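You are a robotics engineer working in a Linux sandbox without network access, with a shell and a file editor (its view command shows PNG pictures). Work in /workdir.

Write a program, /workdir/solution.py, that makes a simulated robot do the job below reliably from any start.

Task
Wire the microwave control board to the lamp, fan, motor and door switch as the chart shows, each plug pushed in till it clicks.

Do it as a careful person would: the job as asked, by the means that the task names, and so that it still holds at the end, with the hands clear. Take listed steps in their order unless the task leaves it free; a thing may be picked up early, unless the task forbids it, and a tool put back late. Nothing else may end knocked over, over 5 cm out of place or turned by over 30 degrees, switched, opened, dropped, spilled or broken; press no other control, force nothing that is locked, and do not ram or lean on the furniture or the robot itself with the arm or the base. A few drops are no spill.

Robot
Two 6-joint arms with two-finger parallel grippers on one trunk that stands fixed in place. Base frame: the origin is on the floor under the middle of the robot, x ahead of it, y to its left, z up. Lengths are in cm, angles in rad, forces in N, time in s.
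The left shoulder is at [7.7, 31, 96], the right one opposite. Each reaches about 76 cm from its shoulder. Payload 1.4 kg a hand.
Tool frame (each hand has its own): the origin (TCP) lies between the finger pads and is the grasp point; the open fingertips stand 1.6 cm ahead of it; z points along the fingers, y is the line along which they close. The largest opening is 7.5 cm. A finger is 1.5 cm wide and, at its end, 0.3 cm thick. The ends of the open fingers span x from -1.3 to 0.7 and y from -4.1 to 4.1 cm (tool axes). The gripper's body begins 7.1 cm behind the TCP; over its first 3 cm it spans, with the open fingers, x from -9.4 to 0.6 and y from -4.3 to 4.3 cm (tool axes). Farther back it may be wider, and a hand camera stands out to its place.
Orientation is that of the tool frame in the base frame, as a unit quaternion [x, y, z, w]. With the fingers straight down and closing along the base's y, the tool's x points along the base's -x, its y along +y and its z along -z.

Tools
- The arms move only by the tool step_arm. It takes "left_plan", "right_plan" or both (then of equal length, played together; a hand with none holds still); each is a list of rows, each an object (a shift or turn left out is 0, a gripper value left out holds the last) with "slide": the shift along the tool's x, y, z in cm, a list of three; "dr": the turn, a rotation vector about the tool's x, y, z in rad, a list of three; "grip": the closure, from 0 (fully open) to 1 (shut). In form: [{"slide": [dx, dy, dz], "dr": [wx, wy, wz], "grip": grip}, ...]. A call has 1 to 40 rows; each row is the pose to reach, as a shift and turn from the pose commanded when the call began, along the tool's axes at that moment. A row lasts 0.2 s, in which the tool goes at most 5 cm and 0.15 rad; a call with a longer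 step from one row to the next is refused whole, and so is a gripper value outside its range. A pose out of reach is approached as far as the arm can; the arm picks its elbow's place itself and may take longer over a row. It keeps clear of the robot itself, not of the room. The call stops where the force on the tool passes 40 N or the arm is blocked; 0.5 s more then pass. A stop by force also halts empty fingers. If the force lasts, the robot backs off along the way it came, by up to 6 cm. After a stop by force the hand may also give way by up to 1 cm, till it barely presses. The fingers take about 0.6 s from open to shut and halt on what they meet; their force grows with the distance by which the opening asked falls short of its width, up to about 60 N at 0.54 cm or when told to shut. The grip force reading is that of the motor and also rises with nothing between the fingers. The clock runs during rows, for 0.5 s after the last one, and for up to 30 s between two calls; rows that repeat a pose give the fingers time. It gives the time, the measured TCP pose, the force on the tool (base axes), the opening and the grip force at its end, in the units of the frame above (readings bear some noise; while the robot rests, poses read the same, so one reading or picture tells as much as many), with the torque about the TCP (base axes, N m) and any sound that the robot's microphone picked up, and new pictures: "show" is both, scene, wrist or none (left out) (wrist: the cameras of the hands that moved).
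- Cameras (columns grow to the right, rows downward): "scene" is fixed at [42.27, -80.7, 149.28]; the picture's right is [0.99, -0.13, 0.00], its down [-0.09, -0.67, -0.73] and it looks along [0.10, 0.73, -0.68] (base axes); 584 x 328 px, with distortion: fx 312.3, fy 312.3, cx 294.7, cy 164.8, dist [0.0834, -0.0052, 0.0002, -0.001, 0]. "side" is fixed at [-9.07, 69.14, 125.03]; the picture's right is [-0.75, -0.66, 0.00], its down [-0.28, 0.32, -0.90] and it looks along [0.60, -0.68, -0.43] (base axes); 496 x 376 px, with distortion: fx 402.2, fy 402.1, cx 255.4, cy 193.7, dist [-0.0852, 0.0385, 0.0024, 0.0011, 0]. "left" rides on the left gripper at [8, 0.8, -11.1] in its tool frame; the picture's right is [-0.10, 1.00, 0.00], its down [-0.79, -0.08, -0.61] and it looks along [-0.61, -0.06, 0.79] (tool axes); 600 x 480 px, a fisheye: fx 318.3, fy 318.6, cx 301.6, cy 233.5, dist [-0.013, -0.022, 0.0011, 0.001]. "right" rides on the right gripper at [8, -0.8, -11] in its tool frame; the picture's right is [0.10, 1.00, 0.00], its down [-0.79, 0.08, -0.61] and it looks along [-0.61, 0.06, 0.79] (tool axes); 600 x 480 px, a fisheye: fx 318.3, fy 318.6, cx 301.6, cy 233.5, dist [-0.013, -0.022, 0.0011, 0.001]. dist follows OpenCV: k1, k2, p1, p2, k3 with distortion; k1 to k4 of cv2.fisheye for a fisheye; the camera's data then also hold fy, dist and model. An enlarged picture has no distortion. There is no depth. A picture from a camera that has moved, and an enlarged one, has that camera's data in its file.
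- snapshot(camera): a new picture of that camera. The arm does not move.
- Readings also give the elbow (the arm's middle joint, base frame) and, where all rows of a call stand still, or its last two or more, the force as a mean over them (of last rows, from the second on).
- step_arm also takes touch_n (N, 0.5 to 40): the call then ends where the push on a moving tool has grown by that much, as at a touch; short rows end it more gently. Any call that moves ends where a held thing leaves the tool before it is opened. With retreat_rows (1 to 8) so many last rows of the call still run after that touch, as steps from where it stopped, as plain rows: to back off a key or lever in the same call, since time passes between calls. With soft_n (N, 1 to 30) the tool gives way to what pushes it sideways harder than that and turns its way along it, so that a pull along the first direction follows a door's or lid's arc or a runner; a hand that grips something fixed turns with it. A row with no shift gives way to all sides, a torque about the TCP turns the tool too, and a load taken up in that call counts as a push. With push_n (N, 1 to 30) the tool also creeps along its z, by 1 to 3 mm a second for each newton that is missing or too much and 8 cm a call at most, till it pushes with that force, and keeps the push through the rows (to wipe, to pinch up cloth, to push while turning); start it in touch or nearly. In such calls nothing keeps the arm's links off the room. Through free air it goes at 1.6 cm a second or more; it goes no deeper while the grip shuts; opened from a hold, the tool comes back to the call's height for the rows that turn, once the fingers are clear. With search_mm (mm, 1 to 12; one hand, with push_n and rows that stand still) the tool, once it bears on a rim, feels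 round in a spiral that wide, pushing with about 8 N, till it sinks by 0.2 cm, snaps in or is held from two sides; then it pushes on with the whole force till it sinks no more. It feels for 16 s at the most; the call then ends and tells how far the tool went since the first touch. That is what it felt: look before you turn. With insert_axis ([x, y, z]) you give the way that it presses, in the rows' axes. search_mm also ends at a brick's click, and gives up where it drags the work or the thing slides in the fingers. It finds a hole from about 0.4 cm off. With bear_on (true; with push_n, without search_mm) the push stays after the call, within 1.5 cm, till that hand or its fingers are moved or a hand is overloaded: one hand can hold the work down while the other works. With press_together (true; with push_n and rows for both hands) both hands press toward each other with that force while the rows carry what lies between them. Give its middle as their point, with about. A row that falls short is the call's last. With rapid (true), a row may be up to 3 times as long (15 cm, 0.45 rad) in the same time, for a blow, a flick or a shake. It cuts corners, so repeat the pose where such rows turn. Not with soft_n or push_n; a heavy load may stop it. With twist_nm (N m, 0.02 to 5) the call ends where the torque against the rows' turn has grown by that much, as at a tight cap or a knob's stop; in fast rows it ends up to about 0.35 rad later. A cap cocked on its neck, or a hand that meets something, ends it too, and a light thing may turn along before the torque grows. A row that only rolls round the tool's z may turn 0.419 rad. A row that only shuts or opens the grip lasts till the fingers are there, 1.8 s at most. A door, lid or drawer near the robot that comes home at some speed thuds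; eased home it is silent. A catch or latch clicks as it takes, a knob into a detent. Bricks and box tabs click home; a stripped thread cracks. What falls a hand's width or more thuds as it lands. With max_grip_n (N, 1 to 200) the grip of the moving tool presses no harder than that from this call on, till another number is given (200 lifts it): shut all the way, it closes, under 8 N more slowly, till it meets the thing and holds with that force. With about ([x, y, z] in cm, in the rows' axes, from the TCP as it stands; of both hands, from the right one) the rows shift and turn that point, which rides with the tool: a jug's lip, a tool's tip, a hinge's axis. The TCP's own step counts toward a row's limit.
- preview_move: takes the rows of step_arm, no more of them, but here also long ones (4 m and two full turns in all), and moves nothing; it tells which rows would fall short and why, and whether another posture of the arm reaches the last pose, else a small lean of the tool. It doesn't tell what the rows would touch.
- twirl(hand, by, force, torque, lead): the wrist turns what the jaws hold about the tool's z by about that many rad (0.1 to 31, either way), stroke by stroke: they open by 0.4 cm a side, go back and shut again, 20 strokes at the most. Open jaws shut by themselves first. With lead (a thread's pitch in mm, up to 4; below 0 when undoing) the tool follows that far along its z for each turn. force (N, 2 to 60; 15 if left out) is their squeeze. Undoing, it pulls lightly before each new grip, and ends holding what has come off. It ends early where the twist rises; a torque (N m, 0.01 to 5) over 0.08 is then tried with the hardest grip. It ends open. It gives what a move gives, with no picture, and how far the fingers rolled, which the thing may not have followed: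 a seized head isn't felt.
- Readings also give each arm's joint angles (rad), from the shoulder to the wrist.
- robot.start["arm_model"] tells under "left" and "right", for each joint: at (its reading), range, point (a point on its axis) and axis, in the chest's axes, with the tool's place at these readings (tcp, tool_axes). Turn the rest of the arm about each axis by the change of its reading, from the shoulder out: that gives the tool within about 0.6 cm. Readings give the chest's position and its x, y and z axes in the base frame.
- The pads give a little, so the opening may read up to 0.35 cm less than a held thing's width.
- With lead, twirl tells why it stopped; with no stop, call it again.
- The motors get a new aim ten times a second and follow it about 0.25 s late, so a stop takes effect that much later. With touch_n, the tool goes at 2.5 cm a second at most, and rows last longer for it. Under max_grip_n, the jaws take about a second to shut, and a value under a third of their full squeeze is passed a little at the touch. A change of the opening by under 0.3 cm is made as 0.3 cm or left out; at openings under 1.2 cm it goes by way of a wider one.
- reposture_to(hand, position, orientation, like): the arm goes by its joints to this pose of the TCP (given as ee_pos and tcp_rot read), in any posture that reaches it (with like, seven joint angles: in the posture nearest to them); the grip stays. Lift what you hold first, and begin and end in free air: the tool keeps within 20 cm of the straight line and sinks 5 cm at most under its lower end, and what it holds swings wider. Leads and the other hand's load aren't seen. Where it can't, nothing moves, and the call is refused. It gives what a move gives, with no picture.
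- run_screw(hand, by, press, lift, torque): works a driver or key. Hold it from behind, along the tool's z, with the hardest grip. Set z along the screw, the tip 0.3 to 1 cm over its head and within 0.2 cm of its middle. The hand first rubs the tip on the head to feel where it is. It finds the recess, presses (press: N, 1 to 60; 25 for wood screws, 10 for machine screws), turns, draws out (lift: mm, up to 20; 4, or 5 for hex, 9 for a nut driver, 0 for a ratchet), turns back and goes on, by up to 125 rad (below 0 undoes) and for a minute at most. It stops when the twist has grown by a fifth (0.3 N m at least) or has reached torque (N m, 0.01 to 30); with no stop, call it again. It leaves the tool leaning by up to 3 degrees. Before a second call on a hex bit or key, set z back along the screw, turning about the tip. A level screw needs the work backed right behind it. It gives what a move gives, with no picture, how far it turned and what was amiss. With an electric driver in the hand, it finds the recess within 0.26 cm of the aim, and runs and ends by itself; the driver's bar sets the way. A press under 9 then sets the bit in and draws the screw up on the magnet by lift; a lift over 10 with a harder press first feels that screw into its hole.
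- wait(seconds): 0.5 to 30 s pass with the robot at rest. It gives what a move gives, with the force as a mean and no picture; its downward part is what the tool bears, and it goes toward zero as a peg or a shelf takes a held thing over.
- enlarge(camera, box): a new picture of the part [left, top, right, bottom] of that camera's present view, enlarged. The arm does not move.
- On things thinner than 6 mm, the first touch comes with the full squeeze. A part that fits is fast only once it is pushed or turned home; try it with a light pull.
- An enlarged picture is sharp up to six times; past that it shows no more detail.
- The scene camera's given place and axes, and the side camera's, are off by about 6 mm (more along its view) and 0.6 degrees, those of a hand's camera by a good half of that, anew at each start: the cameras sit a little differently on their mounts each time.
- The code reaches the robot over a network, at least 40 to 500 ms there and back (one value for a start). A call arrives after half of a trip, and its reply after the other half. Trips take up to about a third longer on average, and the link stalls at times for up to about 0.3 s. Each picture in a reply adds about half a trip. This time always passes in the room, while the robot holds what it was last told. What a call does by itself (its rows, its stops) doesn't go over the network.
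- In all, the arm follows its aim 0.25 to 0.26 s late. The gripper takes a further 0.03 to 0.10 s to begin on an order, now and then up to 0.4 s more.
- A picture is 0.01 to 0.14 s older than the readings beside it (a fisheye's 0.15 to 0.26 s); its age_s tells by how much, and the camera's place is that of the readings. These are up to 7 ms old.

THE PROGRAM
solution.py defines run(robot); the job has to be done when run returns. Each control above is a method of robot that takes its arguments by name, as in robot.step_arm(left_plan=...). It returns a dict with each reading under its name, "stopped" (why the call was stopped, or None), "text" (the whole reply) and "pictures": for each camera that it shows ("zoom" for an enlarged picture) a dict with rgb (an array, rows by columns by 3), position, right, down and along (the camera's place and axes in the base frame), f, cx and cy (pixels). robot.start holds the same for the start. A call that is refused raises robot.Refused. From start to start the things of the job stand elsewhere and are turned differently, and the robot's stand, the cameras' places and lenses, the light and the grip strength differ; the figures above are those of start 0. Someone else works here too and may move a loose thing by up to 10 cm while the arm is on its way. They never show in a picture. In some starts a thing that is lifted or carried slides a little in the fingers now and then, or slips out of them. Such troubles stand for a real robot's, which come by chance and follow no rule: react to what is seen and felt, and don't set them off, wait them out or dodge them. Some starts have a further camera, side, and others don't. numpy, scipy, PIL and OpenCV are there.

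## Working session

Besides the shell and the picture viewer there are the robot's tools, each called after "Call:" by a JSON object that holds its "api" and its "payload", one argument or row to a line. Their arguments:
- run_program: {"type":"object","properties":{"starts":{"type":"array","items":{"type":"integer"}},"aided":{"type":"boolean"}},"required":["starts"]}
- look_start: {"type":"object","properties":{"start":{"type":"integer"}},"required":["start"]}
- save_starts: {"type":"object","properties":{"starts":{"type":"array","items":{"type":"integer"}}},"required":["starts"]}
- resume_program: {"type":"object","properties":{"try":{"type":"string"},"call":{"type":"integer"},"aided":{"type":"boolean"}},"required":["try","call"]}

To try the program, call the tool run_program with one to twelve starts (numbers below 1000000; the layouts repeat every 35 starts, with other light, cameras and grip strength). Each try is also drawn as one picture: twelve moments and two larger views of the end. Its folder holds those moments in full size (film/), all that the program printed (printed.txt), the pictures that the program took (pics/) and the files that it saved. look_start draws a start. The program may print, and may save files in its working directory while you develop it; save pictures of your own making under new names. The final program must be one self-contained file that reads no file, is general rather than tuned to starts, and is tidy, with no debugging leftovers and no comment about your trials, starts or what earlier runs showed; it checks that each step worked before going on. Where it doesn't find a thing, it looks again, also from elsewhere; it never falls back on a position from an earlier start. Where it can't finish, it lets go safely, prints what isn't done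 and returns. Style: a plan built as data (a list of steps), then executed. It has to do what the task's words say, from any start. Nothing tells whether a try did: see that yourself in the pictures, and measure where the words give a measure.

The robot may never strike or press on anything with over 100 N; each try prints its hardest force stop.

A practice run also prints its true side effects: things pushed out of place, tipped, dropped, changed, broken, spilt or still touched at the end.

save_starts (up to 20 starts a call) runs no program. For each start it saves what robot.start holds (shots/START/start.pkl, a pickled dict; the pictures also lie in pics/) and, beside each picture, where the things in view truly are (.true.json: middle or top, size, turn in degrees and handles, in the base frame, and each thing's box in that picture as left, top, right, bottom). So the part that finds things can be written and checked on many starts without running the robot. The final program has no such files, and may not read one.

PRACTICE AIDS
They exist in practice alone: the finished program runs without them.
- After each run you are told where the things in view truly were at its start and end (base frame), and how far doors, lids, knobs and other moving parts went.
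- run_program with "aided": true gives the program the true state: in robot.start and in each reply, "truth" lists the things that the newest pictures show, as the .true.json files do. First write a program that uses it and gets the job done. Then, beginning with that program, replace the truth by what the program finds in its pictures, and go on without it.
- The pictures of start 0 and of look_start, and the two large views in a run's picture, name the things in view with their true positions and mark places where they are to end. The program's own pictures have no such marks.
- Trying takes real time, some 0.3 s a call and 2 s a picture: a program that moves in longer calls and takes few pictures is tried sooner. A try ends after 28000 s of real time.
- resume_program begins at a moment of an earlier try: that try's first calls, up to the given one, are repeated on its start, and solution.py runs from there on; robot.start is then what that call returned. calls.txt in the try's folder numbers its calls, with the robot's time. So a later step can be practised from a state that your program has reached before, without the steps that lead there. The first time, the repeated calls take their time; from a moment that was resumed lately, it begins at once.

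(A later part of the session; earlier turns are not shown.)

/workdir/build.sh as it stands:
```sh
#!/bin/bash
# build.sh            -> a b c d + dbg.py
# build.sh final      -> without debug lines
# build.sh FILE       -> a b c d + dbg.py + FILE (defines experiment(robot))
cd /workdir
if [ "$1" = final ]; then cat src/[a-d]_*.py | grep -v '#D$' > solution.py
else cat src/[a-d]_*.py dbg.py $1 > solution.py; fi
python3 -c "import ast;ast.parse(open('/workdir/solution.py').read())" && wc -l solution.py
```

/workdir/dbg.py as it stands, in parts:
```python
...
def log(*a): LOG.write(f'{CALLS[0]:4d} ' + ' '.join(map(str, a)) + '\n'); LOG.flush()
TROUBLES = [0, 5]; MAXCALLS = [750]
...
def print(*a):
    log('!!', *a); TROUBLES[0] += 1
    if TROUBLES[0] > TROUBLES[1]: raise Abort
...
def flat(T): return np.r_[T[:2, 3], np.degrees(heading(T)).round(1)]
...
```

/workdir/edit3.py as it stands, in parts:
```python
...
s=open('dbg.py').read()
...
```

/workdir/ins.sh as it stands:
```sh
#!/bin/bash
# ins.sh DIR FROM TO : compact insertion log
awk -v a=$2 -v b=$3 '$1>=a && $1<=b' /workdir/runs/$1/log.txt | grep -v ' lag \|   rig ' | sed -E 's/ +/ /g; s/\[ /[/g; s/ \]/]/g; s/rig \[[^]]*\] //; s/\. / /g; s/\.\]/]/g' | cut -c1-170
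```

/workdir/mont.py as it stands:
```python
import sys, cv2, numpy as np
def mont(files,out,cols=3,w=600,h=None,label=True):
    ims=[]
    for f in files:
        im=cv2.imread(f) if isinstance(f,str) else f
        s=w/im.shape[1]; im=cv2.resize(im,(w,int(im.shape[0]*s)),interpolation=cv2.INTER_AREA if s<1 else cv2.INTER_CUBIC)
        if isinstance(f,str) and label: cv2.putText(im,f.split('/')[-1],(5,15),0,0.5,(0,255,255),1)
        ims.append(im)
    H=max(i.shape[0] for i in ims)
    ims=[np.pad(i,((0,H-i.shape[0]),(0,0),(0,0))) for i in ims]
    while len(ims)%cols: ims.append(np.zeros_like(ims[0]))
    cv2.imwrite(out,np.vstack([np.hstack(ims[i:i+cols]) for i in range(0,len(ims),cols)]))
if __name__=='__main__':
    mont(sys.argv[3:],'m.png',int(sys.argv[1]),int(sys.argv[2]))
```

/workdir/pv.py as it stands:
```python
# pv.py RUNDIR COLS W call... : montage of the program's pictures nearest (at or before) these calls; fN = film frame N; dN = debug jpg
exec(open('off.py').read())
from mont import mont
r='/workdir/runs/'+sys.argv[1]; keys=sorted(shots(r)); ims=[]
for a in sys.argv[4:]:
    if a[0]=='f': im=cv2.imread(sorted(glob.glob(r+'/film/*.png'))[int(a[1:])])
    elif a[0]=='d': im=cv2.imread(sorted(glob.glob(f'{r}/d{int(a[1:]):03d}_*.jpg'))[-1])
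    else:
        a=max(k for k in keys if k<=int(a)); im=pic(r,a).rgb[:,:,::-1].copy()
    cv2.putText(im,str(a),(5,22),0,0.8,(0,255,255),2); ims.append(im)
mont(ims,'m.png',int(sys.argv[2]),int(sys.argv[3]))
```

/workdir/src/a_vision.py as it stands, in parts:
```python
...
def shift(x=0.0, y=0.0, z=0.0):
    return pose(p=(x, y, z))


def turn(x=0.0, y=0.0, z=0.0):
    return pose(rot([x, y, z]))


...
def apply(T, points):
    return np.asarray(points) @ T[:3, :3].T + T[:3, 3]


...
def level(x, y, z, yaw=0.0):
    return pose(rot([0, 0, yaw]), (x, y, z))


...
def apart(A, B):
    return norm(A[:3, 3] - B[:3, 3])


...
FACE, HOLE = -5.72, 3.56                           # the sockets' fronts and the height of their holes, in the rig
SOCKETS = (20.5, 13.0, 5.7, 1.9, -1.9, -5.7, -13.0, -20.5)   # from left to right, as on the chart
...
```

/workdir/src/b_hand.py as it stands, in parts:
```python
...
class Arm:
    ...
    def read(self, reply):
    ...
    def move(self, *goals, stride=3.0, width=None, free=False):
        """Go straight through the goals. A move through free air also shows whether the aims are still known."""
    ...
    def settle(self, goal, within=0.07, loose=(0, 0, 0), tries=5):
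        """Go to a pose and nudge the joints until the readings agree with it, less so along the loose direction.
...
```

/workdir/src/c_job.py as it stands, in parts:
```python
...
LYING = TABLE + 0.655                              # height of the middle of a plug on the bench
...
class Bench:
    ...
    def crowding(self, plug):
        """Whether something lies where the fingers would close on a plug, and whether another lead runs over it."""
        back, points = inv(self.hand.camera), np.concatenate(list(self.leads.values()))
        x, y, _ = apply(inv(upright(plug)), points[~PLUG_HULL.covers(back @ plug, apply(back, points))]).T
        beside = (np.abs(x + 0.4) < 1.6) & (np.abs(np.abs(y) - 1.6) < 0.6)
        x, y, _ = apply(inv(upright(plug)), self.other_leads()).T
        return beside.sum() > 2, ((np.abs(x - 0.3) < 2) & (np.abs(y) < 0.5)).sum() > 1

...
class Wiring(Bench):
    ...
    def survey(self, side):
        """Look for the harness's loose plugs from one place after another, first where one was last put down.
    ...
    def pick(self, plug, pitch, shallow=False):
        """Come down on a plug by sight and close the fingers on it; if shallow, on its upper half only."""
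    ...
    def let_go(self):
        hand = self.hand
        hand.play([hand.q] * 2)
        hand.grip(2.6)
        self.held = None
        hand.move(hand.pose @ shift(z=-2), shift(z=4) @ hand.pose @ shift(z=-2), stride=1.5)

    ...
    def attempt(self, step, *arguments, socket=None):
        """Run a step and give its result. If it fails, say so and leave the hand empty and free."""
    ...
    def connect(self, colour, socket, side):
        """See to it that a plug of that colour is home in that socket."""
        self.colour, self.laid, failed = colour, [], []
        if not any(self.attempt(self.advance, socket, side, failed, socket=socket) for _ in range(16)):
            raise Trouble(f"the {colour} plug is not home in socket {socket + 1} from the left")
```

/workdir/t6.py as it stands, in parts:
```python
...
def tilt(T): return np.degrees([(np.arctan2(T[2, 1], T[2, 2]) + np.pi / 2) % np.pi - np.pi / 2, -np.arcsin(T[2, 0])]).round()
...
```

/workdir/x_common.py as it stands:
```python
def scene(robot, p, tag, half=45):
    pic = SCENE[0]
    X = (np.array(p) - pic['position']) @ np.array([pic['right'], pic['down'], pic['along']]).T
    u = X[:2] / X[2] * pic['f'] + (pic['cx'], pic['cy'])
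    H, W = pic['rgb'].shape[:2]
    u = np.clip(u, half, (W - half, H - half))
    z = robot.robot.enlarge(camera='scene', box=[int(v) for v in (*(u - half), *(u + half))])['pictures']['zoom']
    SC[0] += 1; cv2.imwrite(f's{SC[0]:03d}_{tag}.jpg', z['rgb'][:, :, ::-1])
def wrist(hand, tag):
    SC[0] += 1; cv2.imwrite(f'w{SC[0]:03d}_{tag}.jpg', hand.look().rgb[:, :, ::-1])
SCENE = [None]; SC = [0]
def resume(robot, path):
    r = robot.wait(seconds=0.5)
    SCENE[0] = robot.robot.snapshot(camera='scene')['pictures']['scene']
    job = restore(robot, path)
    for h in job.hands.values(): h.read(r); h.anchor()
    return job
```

View /workdir/m.png

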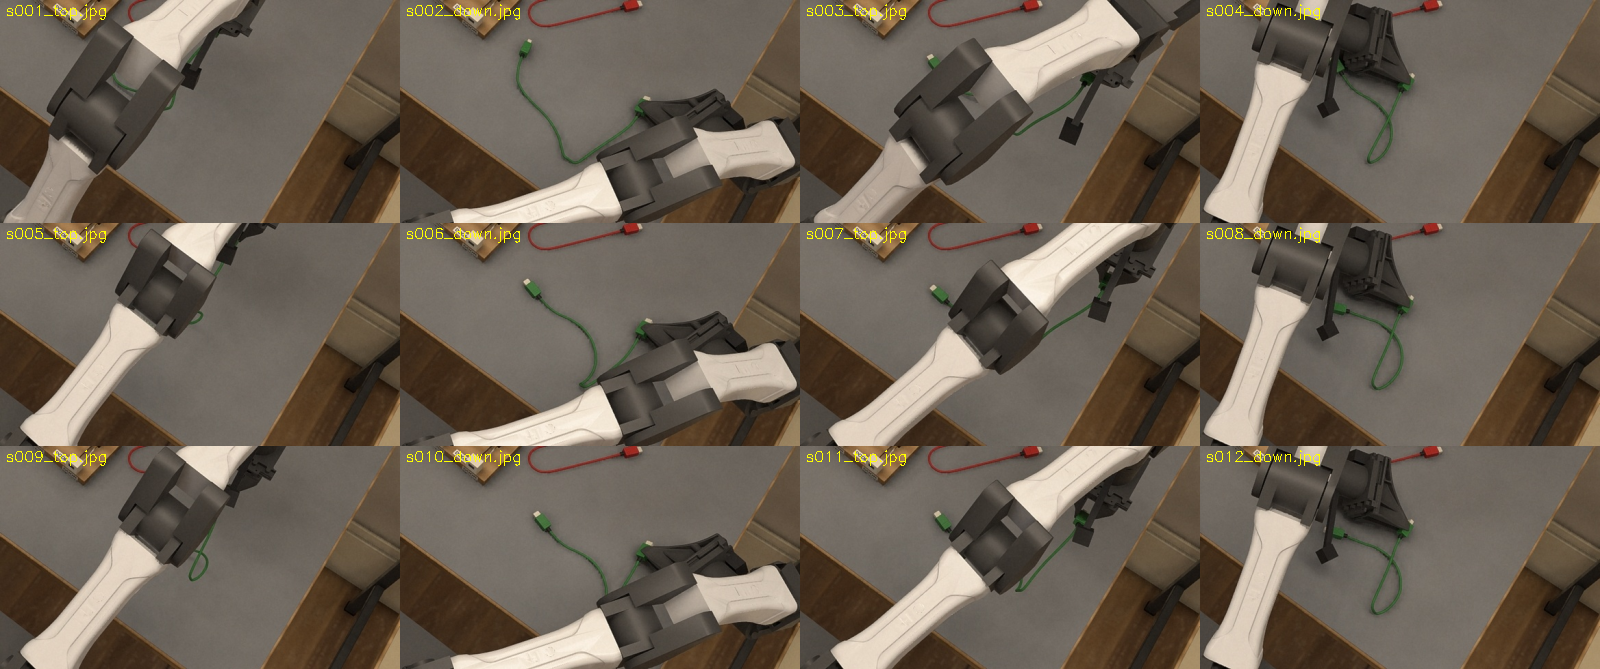

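```bash
cd /workdir && cat x_common.py > e33.py; cat >> e33.py <<'EOF'
def experiment(robot):
    TROUBLES[1] = 20
    job = resume(robot, '/workdir/runs/029_start83/state_044_connect.pkl'); job.colour = 'green'
    job.hand = hand = job.hands['right']
    def trial(sign, x, y, high=14, dip=0.5, R=8):
        plugs = job.survey('right'); plug = min(plugs, key=lambda p: job.crowding(p)[0] + apart(p, level(x, y, LYING)) / 10)
        log('== state', [(flat(p), tilt(p)) for p in plugs], 'next', sign)
        job.pick(plug, 0.44)
        place = level(x, y - 4 * sign, LYING, 0); job.laid = [place]; G = inv(job.held); at = (44, y, 78)
        pivot = place @ shift(0, sign * R)
        hand.move(shift(z=high * 0.5) @ hand.pose, shift(z=high) @ pivot @ turn(y=dip) @ G)
        hand.move(*(pivot @ shift(0, -sign * R * np.sin(a), 0.8 + R * np.cos(a)) @ turn(x=sign * min(a, 1.08)) @ G for a in (0, 0.4, 0.8, 1.2, 1.5)))
        hand.settle(shift(z=0.8) @ place @ turn(x=sign * 1.08) @ G, 0.25)
        job.let_go()
    for sign in (-1, -1, -1, -1, 1, 1, 1, 1, 1):
        job.attempt(trial, sign, 50, -40, socket=7)
    job.connect(colour='green', socket=7, side='right')
    for sign in (1, 1, 1, -1, -1, -1, -1):
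        job.attempt(trial, sign, 44, -32, socket=7)
    log('== state', [(flat(p), tilt(p)) for p in job.survey('right')])
EOF
./build.sh e33.py
```

```text
1622 solution.py
```

Call:
{"api": "resume_program", "payload": {
  "try": "029_start83",
  "call": 44
}}

```text
start 83: the program ran to its end; ended at 739 s after 430 calls; force stops 0; side effects: none; picture: runs/032_start83/film.png
truly, at the start (base frame, cm): yellow harness lead middle [65.2, 38.1, 74.2]; yellow harness plug middle [75.9, 37.3, 74.6], turned -107.0 degrees; yellow harness plug middle [74.5, 32.7, 74.6], turned -107.0 degrees; blue harness lead middle [53.0, 47.3, 74.2]; blue harness plug middle [62.6, 52.1, 74.6], turned -77.0 degrees; blue harness plug middle [63.7, 47.4, 74.6], turned -77.0 degrees; red harness lead middle [59.4, -23.7, 74.2]; red harness plug middle [69.1, -28.4, 74.6], turned -129.0 degrees; red harness plug middle [66.1, -32.1, 74.6], turned -129.0 degrees; green harness lead middle [50.8, -18.7, 74.3]; green harness plug middle [62.0, -19.3, 74.6], turned -106.0 degrees; green harness plug middle [59.8, -23.7, 74.7], turned -100.0 degrees
truly, at the end (base frame, cm): yellow harness lead middle [65.2, 38.1, 74.2]; yellow harness plug middle [75.9, 37.3, 74.6], turned -107.0 degrees; yellow harness plug middle [74.5, 32.7, 74.6], turned -107.0 degrees; blue harness lead middle [53.0, 47.3, 74.2]; blue harness plug middle [62.6, 52.1, 74.6], turned -77.0 degrees; blue harness plug middle [63.7, 47.4, 74.6], turned -77.0 degrees; red harness lead middle [59.4, -23.8, 74.2]; red harness plug middle [69.1, -28.4, 74.6], turned -129.0 degrees; red harness plug middle [66.1, -32.1, 74.6], turned -129.0 degrees; green harness lead middle [35.8,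 -22.4, 75.7]; green harness plug middle [44.1, -12.6, 77.5], turned 88.0 degrees; green harness plug middle [44.1, -29.1, 74.8], turned -82.0 degrees; test rig middle [52.5, 7.4, 77.6], turned -95.0 degrees
in 1 calls 429 troubles 0
```

```bash
cd /workdir && grep '== state\|laid\|!!\|take\|====' runs/032_start83/log.txt | sed 's/array//g; s/[()]//g; s/  */ /g' | cut -c1-200
```

```text
 9 == state [[ 46.47, -29.32, 68.3 ], [-89., 1.], [ 48.92, -21.81, 21.7 ], [89., 6.]] next -1
 40 == state [[ 51.12, -36.18, -0.5 ], [ 0., 22.], [ 47.53, -21.59, 51.6 ], [2., 0.]] next -1
 70 == state [[ 44.43, -21.75, 109.7 ], [-89., -9.], [ 50.73, -36.07, -24.2 ], [89., 8.]] next -1
 89 == state [[ 43.21, -23.7 , 115.5 ], [-89., -9.], [ 50.64, -37.52, -15.8 ], [89., 16.]] next -1
 115 == state [[ 41.78, -24.57, 120.3 ], [ 45., -13.], [ 50.2 , -37.27, -8.9 ], [89., 18.]] next 1
 143 == state [[ 51.09, -43.81, 8.9 ], [ 0., 15.], [ 43.78, -24.64, 79.1 ], [ 1., -3.]] next 1
 172 == state [[ 50.52, -42.24, 12.5 ], [ 1., 17.], [ 43.8 , -24.73, 77.1 ], [ 1., -3.]] next 1
 199 == state [[ 50.59, -42.54, 10.7 ], [ 0., 16.], [ 43.87, -24.85, 74.8 ], [-1., -2.]] next 1
 229 == state [[ 50.72, -42.4 , 15. ], [ 0., 13.], [ 43.89, -24.9 , 73.4 ], [-0., -3.]] next 1
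 248 ==== connect {'colour': 'green', 'socket': 7, 'side': 'right'} 445 cpu 15 17:13:02
 252 take insert right [ 43.49 -24.56 74. ] [ 0. -3.] 0.44
 302 == state [[ 49.27, -38.95, -39.7 ], [-0., 1.]] next 1
 324 == state [[ 45.39, -34.5 , -18.4 ], [-1., 6.]] next 1
 341 == state [[ 45.37, -34.64, -18.6 ], [-1., 5.]] next 1
 358 == state [[ 45.39, -34.73, -18.2 ], [-1., 5.]] next -1
 377 == state [[ 45.39, -29.28, 4.3 ], [ 0., 11.]] next -1
 395 == state [[ 44.69, -29.26, 4.5 ], [ 0., 12.]] next -1
 412 == state [[ 45.06, -29.4 , 6.9 ], [-0., 14.]] next -1
 429 == state [[ 44.49, -29.38, 5.8 ], [-0., 14.]]
```

```bash
cd /workdir && ./ins.sh 029_start92 300 436 | cut -c1-150 | grep -v down; ./ins.sh 029_start94 405 432 | cut -c1-150
```

```text
 300 ==== connect {'colour': 'green', 'side': 'right', 'socket': 7} 390 cpu 27 16:32:02
 303 spot [65.51 -36.87 74.66] 0.96 [65.73 -36.92 74.67 0.2 0.2 -26.1]
 304 spot [67.6 -32.56 74.66] 0.98 [67.93 -32.63 74.68 0.8 0.1 -25.9]
 304 crowded [65.75 -36.93 -26.1] False
 304 take insert right [67.96 -32.63 -25.9] [1 0] 0.6
 317 gripped 1.41
 319 held [0.03 0.01 0.16 -0 0.4 -0] 1.41 1.00/1.00
 322 nose None [-4.33 -0.14 0.53 -1.3 -0.5 -0] -4.33 0.75 0.94/1.00 held [0.03 0.16 0.4] TRUE [-4.22 -0.2 0.64]
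 325 nose None [-1.52 0.15 0.13 -1.5 0.3 1.4] -1.52 0.75 0.61/0.94 held [-0.31 0.3 1] TRUE [-1.32 0.05 0.14]
 332 nose None [-0.01 -0.21 -0.75 -0.1 9.6 -0.9] -0.01 0.75 0.55/0.95 held [0.03 -0.2 11.4] TRUE [-0.12 -0.23 -0.06]
 338 peck [0 0] 4 [-0.23 0.05 0.03]
 340 nose 0 [-0 0.05 -0.09 -0.1 0.5 -0.1] 0.28 0.83 0.93/0.93 held [0.03 -0.2 11.4] TRUE [-0.02 -0.03 0.34]
 341 pulse 25 [0.1 -0.2 0] [0.34 -0.07 -0.48 -0.2 0.7 -0.2]
 342 nose 2 [-3.65 -0.19 -0 -0.2 1.3 -0.6] 0.52 0.72 0.93/0.93 held [0.03 -0.19 11.4] TRUE [0.18 -0.03 -0.26]
 346 ** step_arm stopped in row 1 (right hand): the force on the tool passed its limit at 40 N (the readings are from after the stop); the commanded p
 351 ** step_arm stopped in row 1 (right hand): the force on the tool passed its limit at 40 N (the readings are from after the stop); the commanded p
 352 peck [-0.03 0.07] 4 [-3.8 -0.1 -0.66]
 356 nose None [0.23 -0.04 -0.91 -0.5 5.9 0.8] 0.23 0.66 0.84/0.84 held [0.03 -0.21 11.4] TRUE [0.18 -0.03 -0.26]
 361 peck [-0 0.3] 2 [-0.18 -0.03 0.24]
 363 nose 0 [0 -0.28 0.32 -0.6 0.2 -0.5] 0.05 0.72 0.80/0.76 held [0.03 -0.22 11.4] TRUE [-0.02 -0.23 0.74]
 370 peck [0.14 0.16] 4 [-0.13 0.17 0.22]
 372 nose 0 [0 0.06 0.27 -0.4 -0.5 -0.6] 0.19 0.72 0.80/0.80 held [0.03 -0.22 11.3] TRUE [-0.02 0.07 0.64]
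 373 pulse 25 [0.2 0.3 0.3] [0.1 -0.63 -0.35 -0.5 1 -1]
 374 nose 2 [-2.47 -0.73 -0 -0.5 1.3 -0.9] 0.08 0.69 0.80/0.82 held [0.03 -0.22 11.3] TRUE [-0.01 -0.53 0.04]
 382 peck [0.11 0.04] 4 [-2.48 -0.28 -1.79]
 384 nose 0 [-0 -0.38 -2.15 -1.1 4.7 0.2] 0.04 0.85 0.73/0.72 held [0.03 -0.22 11.3] TRUE [-0.02 -0.33 -1.56]
 392 peck [0.3 0.3] 4 [-0.29 0.17 0.25]
 394 nose 0 [0 0.24 1.05 0.2 -1.2 -0.5] 0.74 0.87 0.84/0.95 held [0.03 -0.22 11.3] TRUE [0.67 0.28 1.34]
 402 peck [0.18 -0.2] 4 [-0.55 0.07 -0.48]
 404 nose 0 [0 0.07 -0.52 -0.1 0.4 -0.3] 0.45 0.74 0.75/0.71 held [0.03 -0.22 11.3] TRUE [0.08 0.07 -0.06]
 407 peck [0.15 0.08] 0 [-0.22 0.07 0.07]
 409 nose 0 [0 0.04 0.19 -0.1 -0.5 -0.3] 0.21 0.69 0.80/0.76 held [0.03 -0.22 11.3] TRUE [0.08 0.07 0.64]
 410 pulse 25 [0 0.3 0.1] [0.04 -0.04 0.08 -0.2 -0.1 -0.3]
 411 nose 2 [0.4 0.05 0 -0.2 -0.2 -0.2] 0.22 0.77 0.80/0.80 held [0.03 -0.23 11.3] TRUE [0.08 0.07 0.54]
 412 pulse 28 [0.1 0.4 0.2] [0.46 0.02 -0 0.4 0.7 0.1]
 413 nose 2 [0.52 0.07 -0 0.3 1 0.1] 0.2 0.78 0.78/0.75 held [0.03 -0.22 11.3] TRUE [0.08 0.07 0.54]
 414 pulse 31 [-0.1 -0.1 0.2] [0.53 0.04 -0 0.4 1 0.1]
 415 nose 2 [0.62 0.06 0 0.4 1.3 0.1] 0.2 0.74 0.76/0.78 held [0.03 -0.22 11.3] TRUE [0.08 0.07 0.54]
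 416 pulse 31 [-0.2 -0.8 0.2] [0.61 0.1 0 0.2 1 0.1]
 417 nose 2 [0.61 0.05 -0 0.2 1.3 0.1] 0.2 0.75 0.82/0.82 held [0.03 -0.23 11.2] TRUE [0.08 -0.03 0.54]
 418 pulse 34 [-0.3 -1.4 0.1] [0.6 0.04 0.02 0.3 -0.2 0.1]
 419 nose 2 [0.67 0.05 -0 0.2 0.1 -0.1] 0.26 0.7 0.78/0.80 held [0.03 -0.23 11.2] TRUE [0.08 -0.03 0.54]
 420 pulse 34 [-0.4 -1.4 0.2] [0.67 0.04 0.02 0.1 -0.4 0]
 421 nose 2 [0.71 0.04 -0 -0 -0.2 -0.1] 0.26 0.66 0.80/0.80 held [0.03 -0.23 11.2] TRUE [0.08 -0.03 0.54]
 422 pulse 37 [-0.4 -1.3 0.2] [0.72 0 -0.01 -0.1 -0.4 -0.1]
 423 nose 2 [0.76 0.04 -0 -0.2 -0.1 -0] 0.24 0.64 0.80/0.82 held [0.03 -0.23 11.2] TRUE [0.08 -0.03 0.54]
 424 ** step_arm stopped in row 4 (right hand): the force on the tool passed its limit at 40 N (the readings are from after the stop); the commanded p
 425 pulse 40 [-0.3 -1.3 0.2] [0.6 0.2 -0.24 0.3 0.3 0.3]
 426 nose 2 [0.41 -0.02 0 -0.2 -2.3 -0.9] 0.21 0.71 0.63/0.90 held [-0.05 -0.23 8.7] TRUE [0.08 -0.03 0.44]
 432 socket 7 empty 0.07 TRUE [-0.06 1.87 -2.96]
 435 spot [45.83 -24.7 74.66] 0.9 [46.03 -24.56 74.37 -0.7 -2.6 19.3]
 436 spot [63.28 -37.09 74.66] 0.97 [63.93 -37.12 74.45 0.4 -0.2 -12.4]
 436 take insert right [63.71 -37.11 -12.4] [0 -0] 0.44
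 407 nose None [-0.26 0.01 -0.18 -0.2 -0.1 -0.6] -0.26 0.74 0.99/1.00 held [-0.21 0.07 3] TRUE [-0.38 0 -0.06]
 413 peck [0 0] 4 [-0.24 -0.07 0.04]
 415 nose 0 [-0 -0.01 0.31 -0.4 -0.5 0.2] 0.14 0.8 0.89/0.92 held [-0.22 0.06 3] TRUE [0.02 0 0.34]
 421 peck [0.01 -0.14] 3 [-0.23 0 -0.19]
 423 nose 0 [0 0.07 0.01 0.1 -0.1 0.1] 0.15 0.77 1.00/1.00 held [-0.22 0.07 3] TRUE [0.02 0.1 0.04]
 424 ** step_arm stopped in row 5 (left hand): the force on the tool passed its limit at 40 N (the readings are from after the stop); the commanded po
 425 pulse 25 [-0.1 0.1 -0] [0.62 -0.06 -0.05 -0.1 -0.6 0.1]
 431 socket 0 0.73 -0.02 painted 1.0 merit 0.81 0.76 TRUE [0.72 0 0.04]
 431 ==== connect {'colour': 'yellow', 'side': 'left', 'socket': 3} 614 cpu 39 16:38:33
```

```bash
cd /workdir && python3 pv.py 029_start92 3 520 d322 d325 d332 d340 d356 d423
```

```text
(no output)
```

View /workdir/m.png

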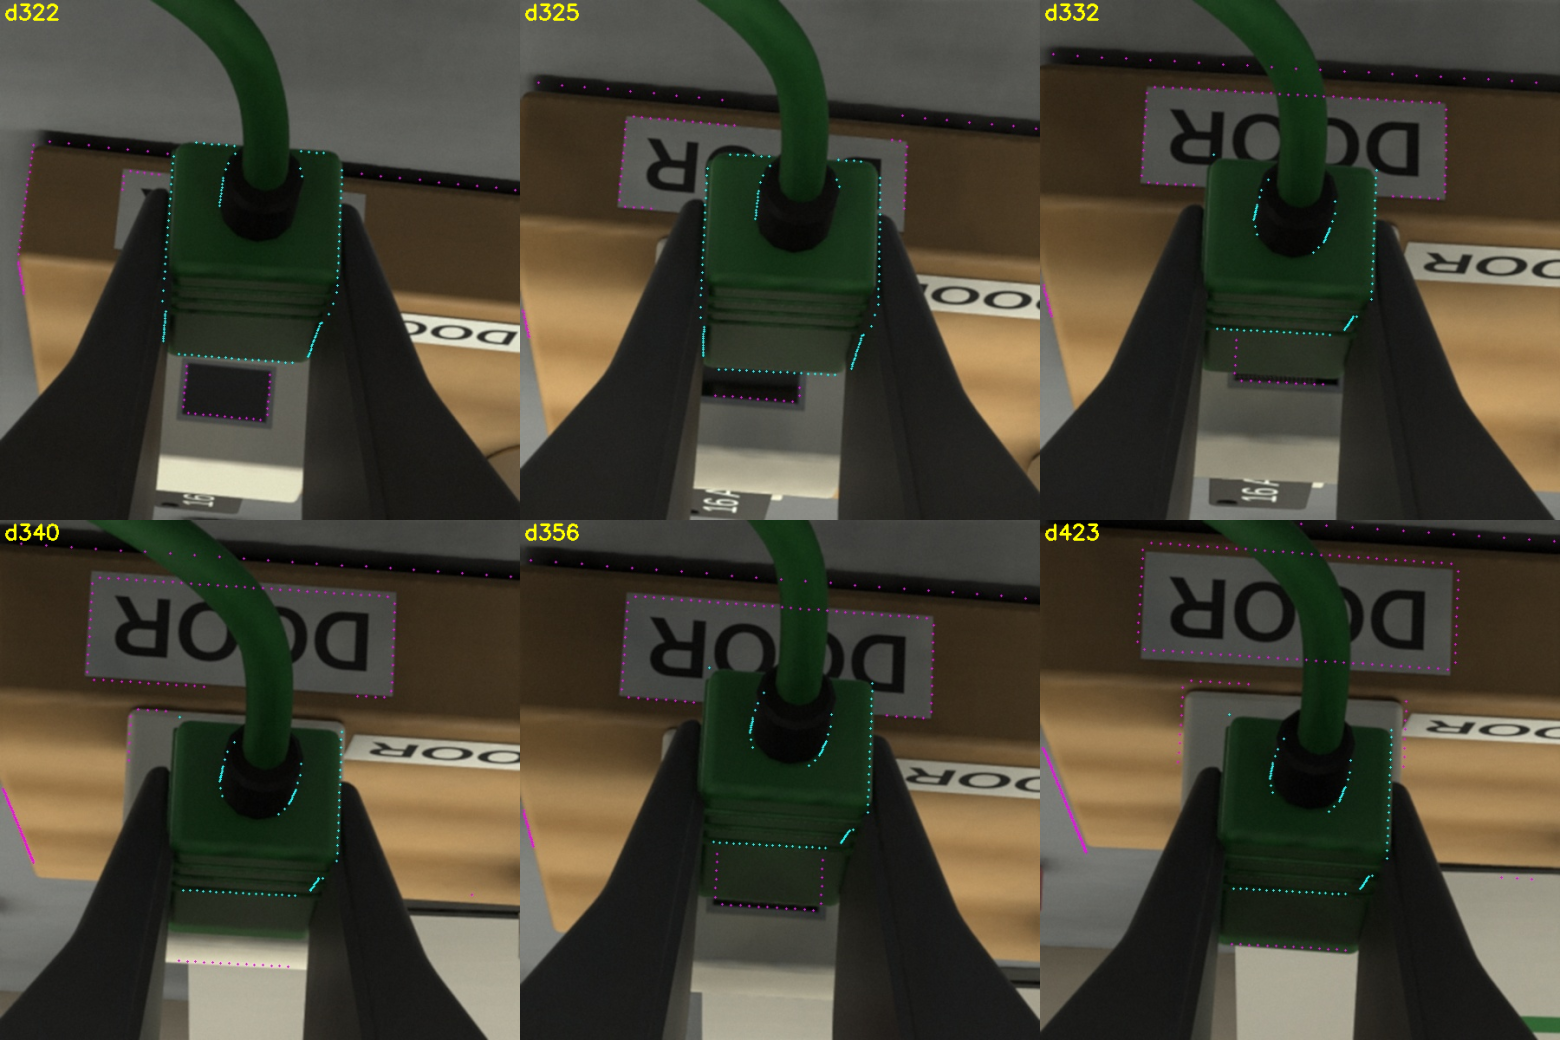

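```bash
cd /workdir && ./ins.sh 029_start77 235 282 | cut -c1-130 | grep -v down | head -32; ./ins.sh 029_start104 395 456 | cut -c1-130 | grep -v down | head -24; python3 pv.py 029_start77 3 500 221 252 279 412 415 418
```

```text
 247 gripped 1.36
 249 held [-0 -0.03 0.06 -0 0.4 0] 1.36 1.00/1.00
 252 nose None [-4.53 0.62 0.73 1.7 -0.7 -0.4] -4.53 0.75 1.00/1.00 held [-0.01 0.07 0.4] TRUE [-4.64 0.59 0.84]
 255 nose None [-1.58 -0.15 -0.17 0.1 0.3 -0.7] -1.58 0.72 0.75/0.76 held [-0.02 0.06 0.4] TRUE [-1.8 -0.16 0.04]
 261 nose None [-0.24 0.28 0.07 0.4 -0.6 0.2] -0.24 0.71 0.98/1.00 held [-0.03 0.07 0.4] TRUE [-0.46 0.23 0.24]
 263 peck [0 0] 1 [-0.13 -0.05 0.02]
 265 nose 0 [-0 -0.19 0.11 -0.5 -0 -0.1] 0.15 0.55 1.00/1.00 held [-0.03 0.07 0.4] TRUE [-0.1 -0.3 0.24]
 266 pulse 25 [0.3 0 0.1] [0.57 0.14 0.09 -0.3 -0.5 0.7]
 267 nose 2 [0.35 0.07 0 -0.4 0.2 0.3] 0.33 0.58 1.00/1.00 held [-0.04 0.07 0.4] TRUE [0.23 0.07 0.14]
 268 pulse 28 [0.5 -0.1 -0.1] [1.53 -0.03 0.08 -0.9 -1 1.1]
 269 nose 2 [0.11 0.13 -0 -0.9 0.6 1.5] 1.35 0.53 1.00/1.00 held [-0.04 0.07 0.4] TRUE [0.38 -0.12 0.14]
 270 pulse 31 [0.9 -0.4 -0.9] [1.49 0.09 0.06 -0.3 -1.5 1]
 271 nose 2 [0.61 0.02 0 -0.2 -0.1 0.9] 0.6 0.47 1.00/1.00 held [-0.04 0.07 0.4] TRUE [0.34 -0.08 0.04]
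 272 pulse 31 [1 -0.4 -1.3] [2.04 0.13 0.03 -0.4 -1.8 0.8]
 273 nose 2 [-0.1 0.18 -0 -0.4 0.3 0.7] 1.59 0.42 1.00/1.00 held [-0.03 0.06 0.4] TRUE [0.37 -0.23 0.04]
 274 pulse 34 [1.2 -0.6 -1.7] [1.65 0.22 0.05 -0.5 -2.1 0.8]
 277 nose None [0.39 0.06 0.07 0.8 -8.5 11.7] 0.39 0.68 1.00/1.00 held [-0.02 0.06 0.4] TRUE [0.19 -0.37 -0.06]
 278 pulse 34 [0.8 3.4 -3.4] [2.55 0.49 1.37 0.7 -0.5 -1.7]
 279 no rig 0.28 0.28
 279 !! blue harness: the rig is out of sight
 280 lay [44 18 -4.5] 0.0
 397 nose None [-3.5 2.65 -1.18 1 0.1 -2.1] -3.5 0.83 0.99/1.00 held [0.36 0.18 2.7] TRUE [-3.42 2.76 -1.06]
 405 nose None [-0.38 3.17 -1.53 -0.1 -0.3 0.3] -0.38 0.8 0.97/0.96 held [0.36 0.18 2.7] TRUE [-0.83 3.28 -1.16]
 413 nose None [-0.05 3.2 -1.35 0 0 0.2] -0.05 0.74 0.97/0.96 held [0.36 0.18 2.7] TRUE [-0.51 3.28 -0.96]
 419 peck [0 0] 4 [0.26 3.18 -1.42]
 421 nose 0 [-0 7.81 -1.33 0 -2.9 0.5] 1.95 0.5 0.77/0.79 held [0.37 0.17 2.7] TRUE [2.15 6.63 -1.76]
 429 peck [-0.3 0.3] 4 [-0.77 4.83 -1.78]
 430 ** step_arm stopped in row 4 (left hand): the force on the tool passed its limit at 40 N (the readings are from after the sto
 432 nose 0 [0 7.51 -2.16 2.5 -0.2 1.5] 2.44 0.43 0.93/0.93 held [0.38 0.17 2.7] TRUE [2.5 6.09 -2.76]
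 440 peck [-0.3 0.3] 4 [-1.54 3.55 0.13]
 444 nose None [-2.28 4.94 1.32 12 4 8.2] -2.28 0.19 0.88/0.87 held [0.39 0.16 2.6] TRUE [2.08 2.86 -0.06]
 452 peck [-0.3 -0.3] 4 [-0.92 4.47 0.64]
 455 no rig 0.24 0.24
 455 !! yellow harness: the rig is out of sight
 456 lay [36 34 18] 0.0
```

View /workdir/m.png

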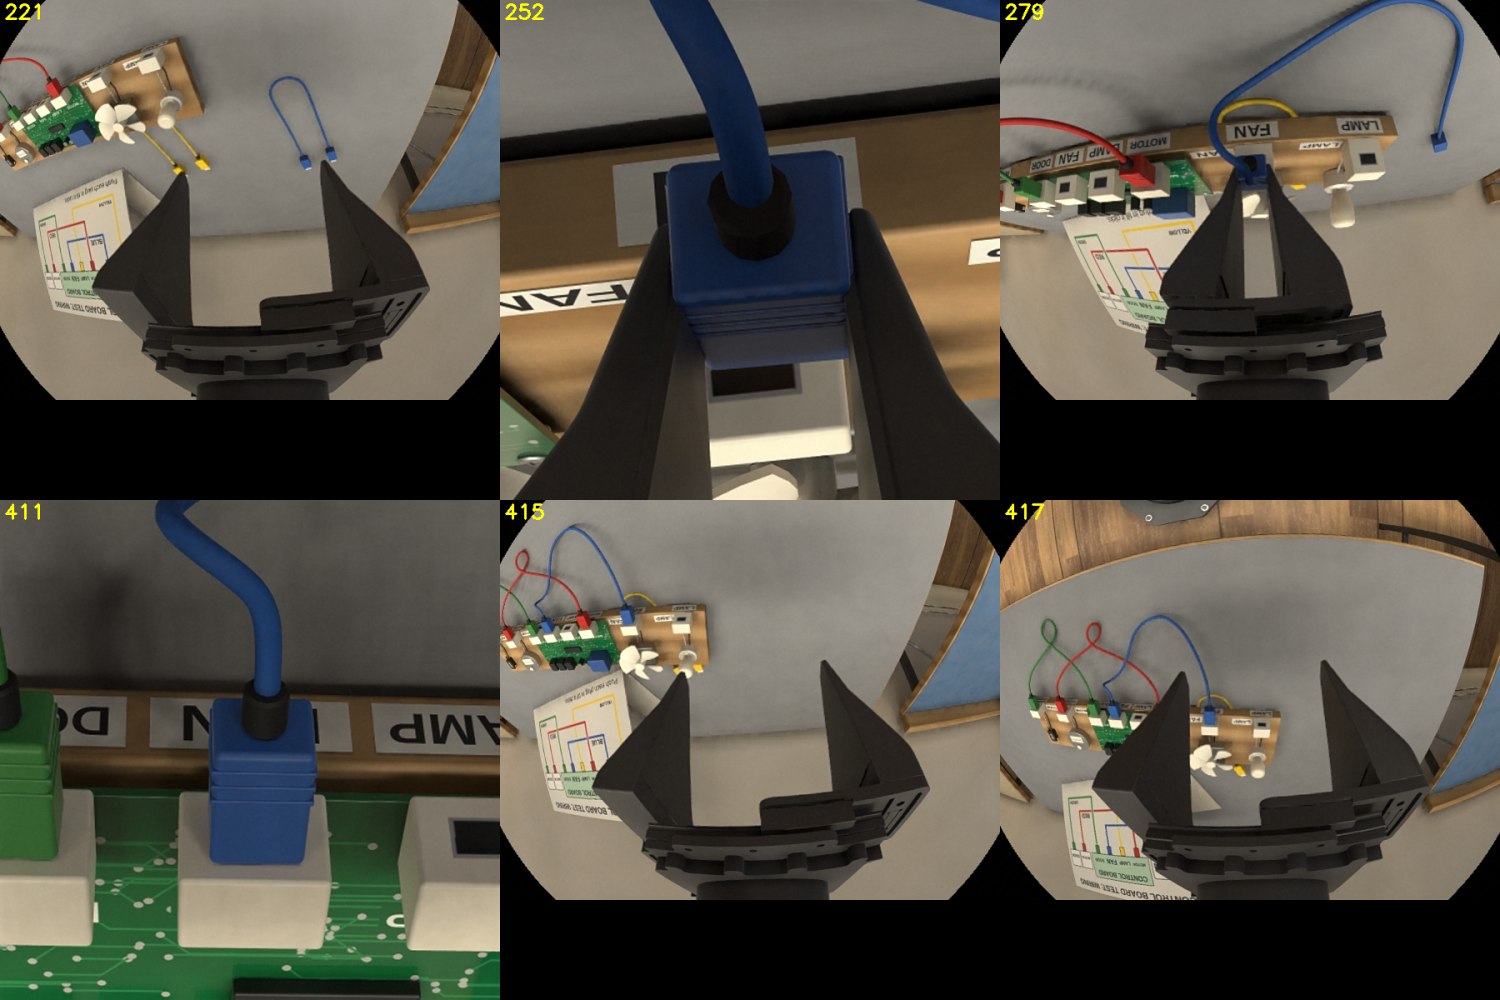

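```bash
cd /workdir && cat > st1.py <<'EOF'
exec(open('off.py').read())
import matplotlib
EOF
python3 -c "import matplotlib" 2>&1; cat > st1.py <<'EOF'
exec(open('off.py').read())
def nums(s): return [float(x) for x in re.findall(r'-?\d+\.?\d*', s)]
rows=[]
for d in sorted(glob.glob(f'runs/{sys.argv[1]}_*')):
    if not os.path.exists(d+'/log.txt'): continue
    L=open(d+'/log.txt').read().split('\n'); rig=None; segs=[]
    for l in L:
        if '   rig [' in l: v=nums(l.split('rig')[1]); rig=level(v[0],v[1],74,np.radians(v[2]))
        if '====' in l:
            m=re.search(r"'colour': '(\w+)'",l); s=re.search(r"'socket': (\d)",l)
            if not m or not s: continue
            segs.append(dict(c=m.group(1),s=int(s.group(1)),takes=[],spots=[]))
        elif segs and '  spot ' in l:
            v=nums(l.split('spot')[1])
            if len(v)>6 and v[3]>0.5: segs[-1]['spots'].append((int(l.split()[0]),v[4:6]))
        elif segs and ' take ' in l:
            v=nums(l.split('take')[1]); n=int(l.split()[0])
            segs[-1]['takes'].append((l.split()[2],v,[p for k,p in segs[-1]['spots'] if n-6<k<=n],rig))
    for a,b in zip(segs,segs[1:]):
        if a['c']==b['c'] and a['takes'] and b['takes'] and a['s'] in (0,1,6,7):
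            st,v,spots,R=a['takes'][-1]; sg=1 if a['s']<4 else -1
            def rel(p,R=R): q=apply(inv(R),[p[0],p[1],74]); return np.array([q[0]-FACE,q[1]*sg-23.5])
            A=rel(v); o=[p for p in spots if norm(np.array(p)-v[:2])>1.5]
            B=rel(o[0]) if o else np.array([np.nan]*2)
            st2,v2,_,R2=b['takes'][0]; B2=rel(v2,R2)
            sock=np.array([-2,abs(SOCKETS[a['s']])-23.5])
            rows.append((norm(B-sock),f"{d[5:]:13s} {a['c'][0]} A{A.round()} {sg*v[2]:4.0f} B{B.round()} d={norm(B-sock):3.0f} -> {B2.round()} {sg*v2[2]:4.0f} roll {v2[3]:3.0f} moved {norm(B2-B):3.0f} {'/'.join(t[0] for t in b['takes'][:4])}"))
for _,r in sorted(rows,key=lambda r:np.nan_to_num(r[0],nan=99)): print(re.sub(r' +',' ',r).replace('.',''))
EOF
python3 st1.py '02[59]'
```

```text
Traceback (most recent call last):
  File "<string>", line 1, in <module>
    import matplotlib
ModuleNotFoundError: No module named 'matplotlib'
029_start92 g A[17 7] 12 B[-2 -5] d= 2 -> [-3 -3] 22 roll 60 moved 2 drag/drag/drag/drag
025_start60 y A[1 8] 36 B[-1 -6] d= 3 -> [-2 -5] -10 roll -0 moved 1 drag/drag/move/move
029_start94 y A[-3 6] 51 B[-1 2] d= 5 -> [-1 2] 64 roll -0 moved 0 drag/lift/insert
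029_start77 b A[5 8] 33 B[ -6 -14] d= 5 -> [ -7 -14] 24 roll 4 moved 1 insert
025_start51 g A[-2 2] 33 B[-4 7] d= 11 -> [-4 6] 5 roll 1 moved 1 insert
029_start95 y A[6 9] 20 B[7 4] d= 12 -> [0 4] 55 roll 0 moved 7 insert
029_start85 y A[-2 4] 3 B[-3 9] d= 12 -> [-3 9] 5 roll 0 moved 0 insert
025_start48 g A[ 1 12] -70 B[5 8] d= 13 -> [4 5] -44 roll 90 moved 4 move/insert
029_start75 y A[3 4] -14 B[4 9] d= 13 -> [4 9] -7 roll -0 moved 0 insert
025_start49 g A[5 3] -5 B[5 8] d= 13 -> [5 8] -6 roll -1 moved 0 insert
029_start73 b A[7 8] 20 B[5 1] d= 14 -> [5 1] 15 roll 1 moved 0 drag/drag/drag/drag
029_start95 g A[2 6] -8 B[ 1 10] d= 14 -> [ 2 10] -6 roll -1 moved 0 insert
025_start60 g A[2 6] -8 B[ 1 10] d= 14 -> [ 2 10] -7 roll -1 moved 0 insert
025_start38 b A[ 4 10] -23 B[4 2] d= 14 -> [3 1] -22 roll 94 moved 1 drag/move/move/drag
029_start75 g A[8 5] 18 B[ 6 10] d= 15 -> [5 9] -2 roll -1 moved 1 insert
029_start85 g A[1 6] -40 B[ 3 11] d= 15 -> [ 3 12] -27 roll 0 moved 0 lift/insert
025_start46 y A[5 6] 5 B[ 4 11] d= 15 -> [ 4 11] 0 roll -0 moved 0 insert
025_start46 g A[10 4] 21 B[9 8] d= 16 -> [8 8] 3 roll -1 moved 1 insert
029_start94 g A[9 6] 8 B[ 8 10] d= 17 -> [4 9] 3 roll -1 moved 4 insert
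029_start83 g A[ 4 12] 10 B[ 0 14] d= 17 -> [-2 -4] 3 roll 1 moved 18 insert
025_start42 g A[7 7] -15 B[ 8 12] d= 18 -> [ 7 12] -3 roll -1 moved 0 insert
029_start77 g A[7 7] -16 B[ 8 12] d= 18 -> [ 7 12] -3 roll -1 moved 0 insert
025_start38 g A[9 9] -23 B[ 5 14] d= 18 -> [ 5 14] 14 roll -1 moved 0 insert
029_start73 g A[9 9] -19 B[ 5 14] d= 18 -> [ 4 14] 15 roll -1 moved 0 insert
029_start76 g A[12 3] 13 B[12 9] d= 18 -> [11 9] 13 roll -1 moved 1 insert
025_start69 g A[11 5] -26 B[12 9] d= 19 -> [12 9] -18 roll -0 moved 0 insert
029_start104 g A[11 5] -26 B[12 9] d= 19 -> [12 9] -19 roll -0 moved 0 insert
025_start38 r A[-2 4] -1 B[-2 9] d= 19 -> [-2 9] 27 roll -1 moved 0 insert
029_start73 r A[-2 4] -0 B[-2 9] d= 19 -> [-2 9] 26 roll -1 moved 0 insert
029_start97 y A[15 4] 22 B[14 9] d= 20 -> [14 9] 11 roll 0 moved 0 lift/insert
025_start45 g A[12 8] 11 B[11 13] d= 21 -> [11 13] 6 roll 0 moved 0 insert
025_start45 y A[16 3] -8 B[16 8] d= 21 -> [16 8] 2 roll 0 moved 0 insert
029_start92 y A[16 13] 23 B[17 8] d= 22 -> [18 7] 18 roll -89 moved 2 move/move/insert
029_start73 y A[ 4 13] -35 B[ 5 19] d= 23 -> [ 5 19] 29 roll -1 moved 0 insert/insert
025_start38 y A[ 4 13] -34 B[ 5 20] d= 24 -> [ 5 20] 30 roll -0 moved 0 insert
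029_start85 b A[8 7] -14 B[ 6 13] d= 25 -> [ 6 12] 49 roll -1 moved 1 insert
029_start85 r A[6 8] 45 B[-2 14] d= 25 -> [-2 14] 21 roll 89 moved 0 move/lift/lift/lift
025_start51 y A[20 1] -22 B[23 5] d= 26 -> [18 6] 14 roll -0 moved 5 insert
025_start51 r A[-4 12] 31 B[-6 16] d= 27 -> [-7 16] 45 roll 1 moved 1 insert
029_start84 b A[-3 13] -37 B[ 1 17] d= 28 -> [-3 16] 61 roll 0 moved 3 insert
025_start49 b A[-2 13] -37 B[ 1 17] d= 28 -> [ 1 17] 62 roll -1 moved 0 insert
025_start46 b A[ -4 -11] -23 B[ 8 15] d= 28 -> [ 8 15] 35 roll 0 moved 0 insert/insert/move/insert
029_start94 r A[ 4 13] 15 B[ 2 17] d= 28 -> [ 2 17] 48 roll 0 moved 0 insert
025_start69 r A[ 1 13] -15 B[ 1 18] d= 29 -> [ 1 17] 43 roll -0 moved 1 insert
029_start104 r A[ 1 13] -14 B[ 1 18] d= 29 -> [ 1 17] 44 roll 0 moved 1 insert
029_start94 b A[ -7 -10] -20 B[ 2 18] d= 29 -> [ 1 18] 52 roll 1 moved 1 insert
029_start95 r A[17 9] -14 B[14 14] d= 29 -> [10 12] 40 roll 0 moved 4 insert
025_start60 r A[16 9] -13 B[15 14] d= 30 -> [10 12] 38 roll 1 moved 5 insert
025_start45 r A[ 2 15] -29 B[ 2 19] d= 30 -> [ 1 17] 62 roll 0 moved 2 insert
025_start49 r A[-9 12] -60 B[-8 19] d= 30 -> [-7 19] 63 roll 0 moved 1 insert
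029_start76 y A[14 5] 5 B[26 10] d= 31 -> [17 9] 14 roll 1 moved 9 insert
029_start76 r A[ 6 17] 37 B[ 4 21] d= 32 -> [ 1 16] 48 roll 0 moved 6 insert
029_start84 r A[-10 14] -56 B[-8 21] d= 32 -> [-8 19] 69 roll 1 moved 1 insert
025_start45 b A[ 5 17] 21 B[ 4 21] d= 32 -> [ 1 16] 54 roll 1 moved 6 insert
029_start92 b A[ 6 16] -14 B[ 7 21] d= 33 -> [ 4 18] 54 roll -0 moved 4 insert
029_start76 b A[ 2 21] -41 B[ 7 22] d= 33 -> [ 2 16] 46 roll -0 moved 8 insert
029_start104 b A[ 3 18] -5 B[ 4 23] d= 34 -> [-1 18] 68 roll 0 moved 7 insert
025_start69 b A[ 3 18] -5 B[ 5 23] d= 34 -> [ 1 18] 67 roll 0 moved 6 insert
025_start48 r A[22 15] 40 B[25 11] d= 34 -> [18 5] 27 roll 1 moved 9 move/move/move/insert
029_start83 r A[23 15] 39 B[25 11] d= 35 -> [18 6] 27 roll 1 moved 9 move/move/drag/drag
025_start48 b A[14 17] 14 B[12 22] d= 36 -> [ 5 16] 40 roll 0 moved 10 insert
029_start97 b A[23 19] 28 B[24 15] d= 36 -> [15 7] 42 roll -1 moved 12 move/drag/drag/drag
025_start62 b A[23 19] 28 B[24 15] d= 36 -> [15 7] 47 roll -0 moved 12 drag/drag/insert/drag
025_start46 r A[24 12] 5 B[24 17] d= 38 -> [ 8 10] 40 roll -0 moved 18 insert
025_start51 b A[24 13] -8 B[26 18] d= 40 -> [ 8 11] 47 roll -2 moved 19 move/insert
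025_start42 r A[11 10] -11 B[nan nan] d=nan -> [ 5 14] 34 roll -0 moved nan insert
025_start42 b A[16 7] 5 B[nan nan] d=nan -> [ 7 13] 39 roll 0 moved nan insert
029_start104 y A[0 5] 13 B[nan nan] d=nan -> [13 -5] 16 roll 6 moved nan drag/drag
029_start75 r A[5 8] -6 B[nan nan] d=nan -> [ 5 14] 42 roll 0 moved nan move/insert
029_start75 b A[1 4] 4 B[nan nan] d=nan -> [7 8] 32 roll 0 moved nan insert
029_start77 r A[11 10] -13 B[nan nan] d=nan -> [ 5 14] 35 roll -0 moved nan insert
029_start84 g A[-7 -4] -36 B[nan nan] d=nan -> [5 8] -6 roll -0 moved nan insert
```

```bash
cd /workdir && ./ins.sh 029_start97 206 258 | cut -c1-130 | grep -v down | head -32; python3 pv.py 029_start97 3 500 208 234 236 240 250 257
```

```text
 206 socket 1 0.81 -0.01 painted 1.0 merit 0.8 0.72 TRUE [0.67 0 0.04]
 206 ==== connect {'colour': 'blue', 'side': 'left', 'socket': 4} 256 cpu 21 16:28:28
 209 spot [57.58 23.34 74.66] 1.0 [57.86 23.71 74.73 -0.4 -0.9 42.2]
 209 take move left [57.92 23.68 42.2] [-1 -1] 0.44
 227 gripped 1.4
 227 lay [38 16 10.8] 0.0
 241 spot [42.54 17.25 74.66] 1.0 [41.78 17.31 74.79 0.8 0.2 176.8]
 241 crowded [41.88 17.32 176.8] False
 241 take drag None [41.88 17.32 176.8] [0 -1] None
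 241 drag left [38.76 8.02 73.8] [-0 -17.2 -0] to [40 20 56.4] 10.9
 244 lead 3.5 [38.45 8.11 73.8]
 246 lead 1.2 [38.47 8.1 73.8]
 249 pinched -0.35 0.22 [-0.03 -0.26 -0.24] [0.02 0.51 6.24]
 251 ** step_arm None heard: pop
 251 dragged 0.22 [-0.05 -1.14 -0.09] [1.63 0 1.62]
 258 spot [42.45 17.25 74.66] 0.95 [41.82 17.59 74.76 0.1 -0 172]
 258 crowded [41.88 17.58 172] False
 258 take drag None [41.88 17.58 172] [-0 -0] None
 258 !! blue harness: the lead is out of reach
```

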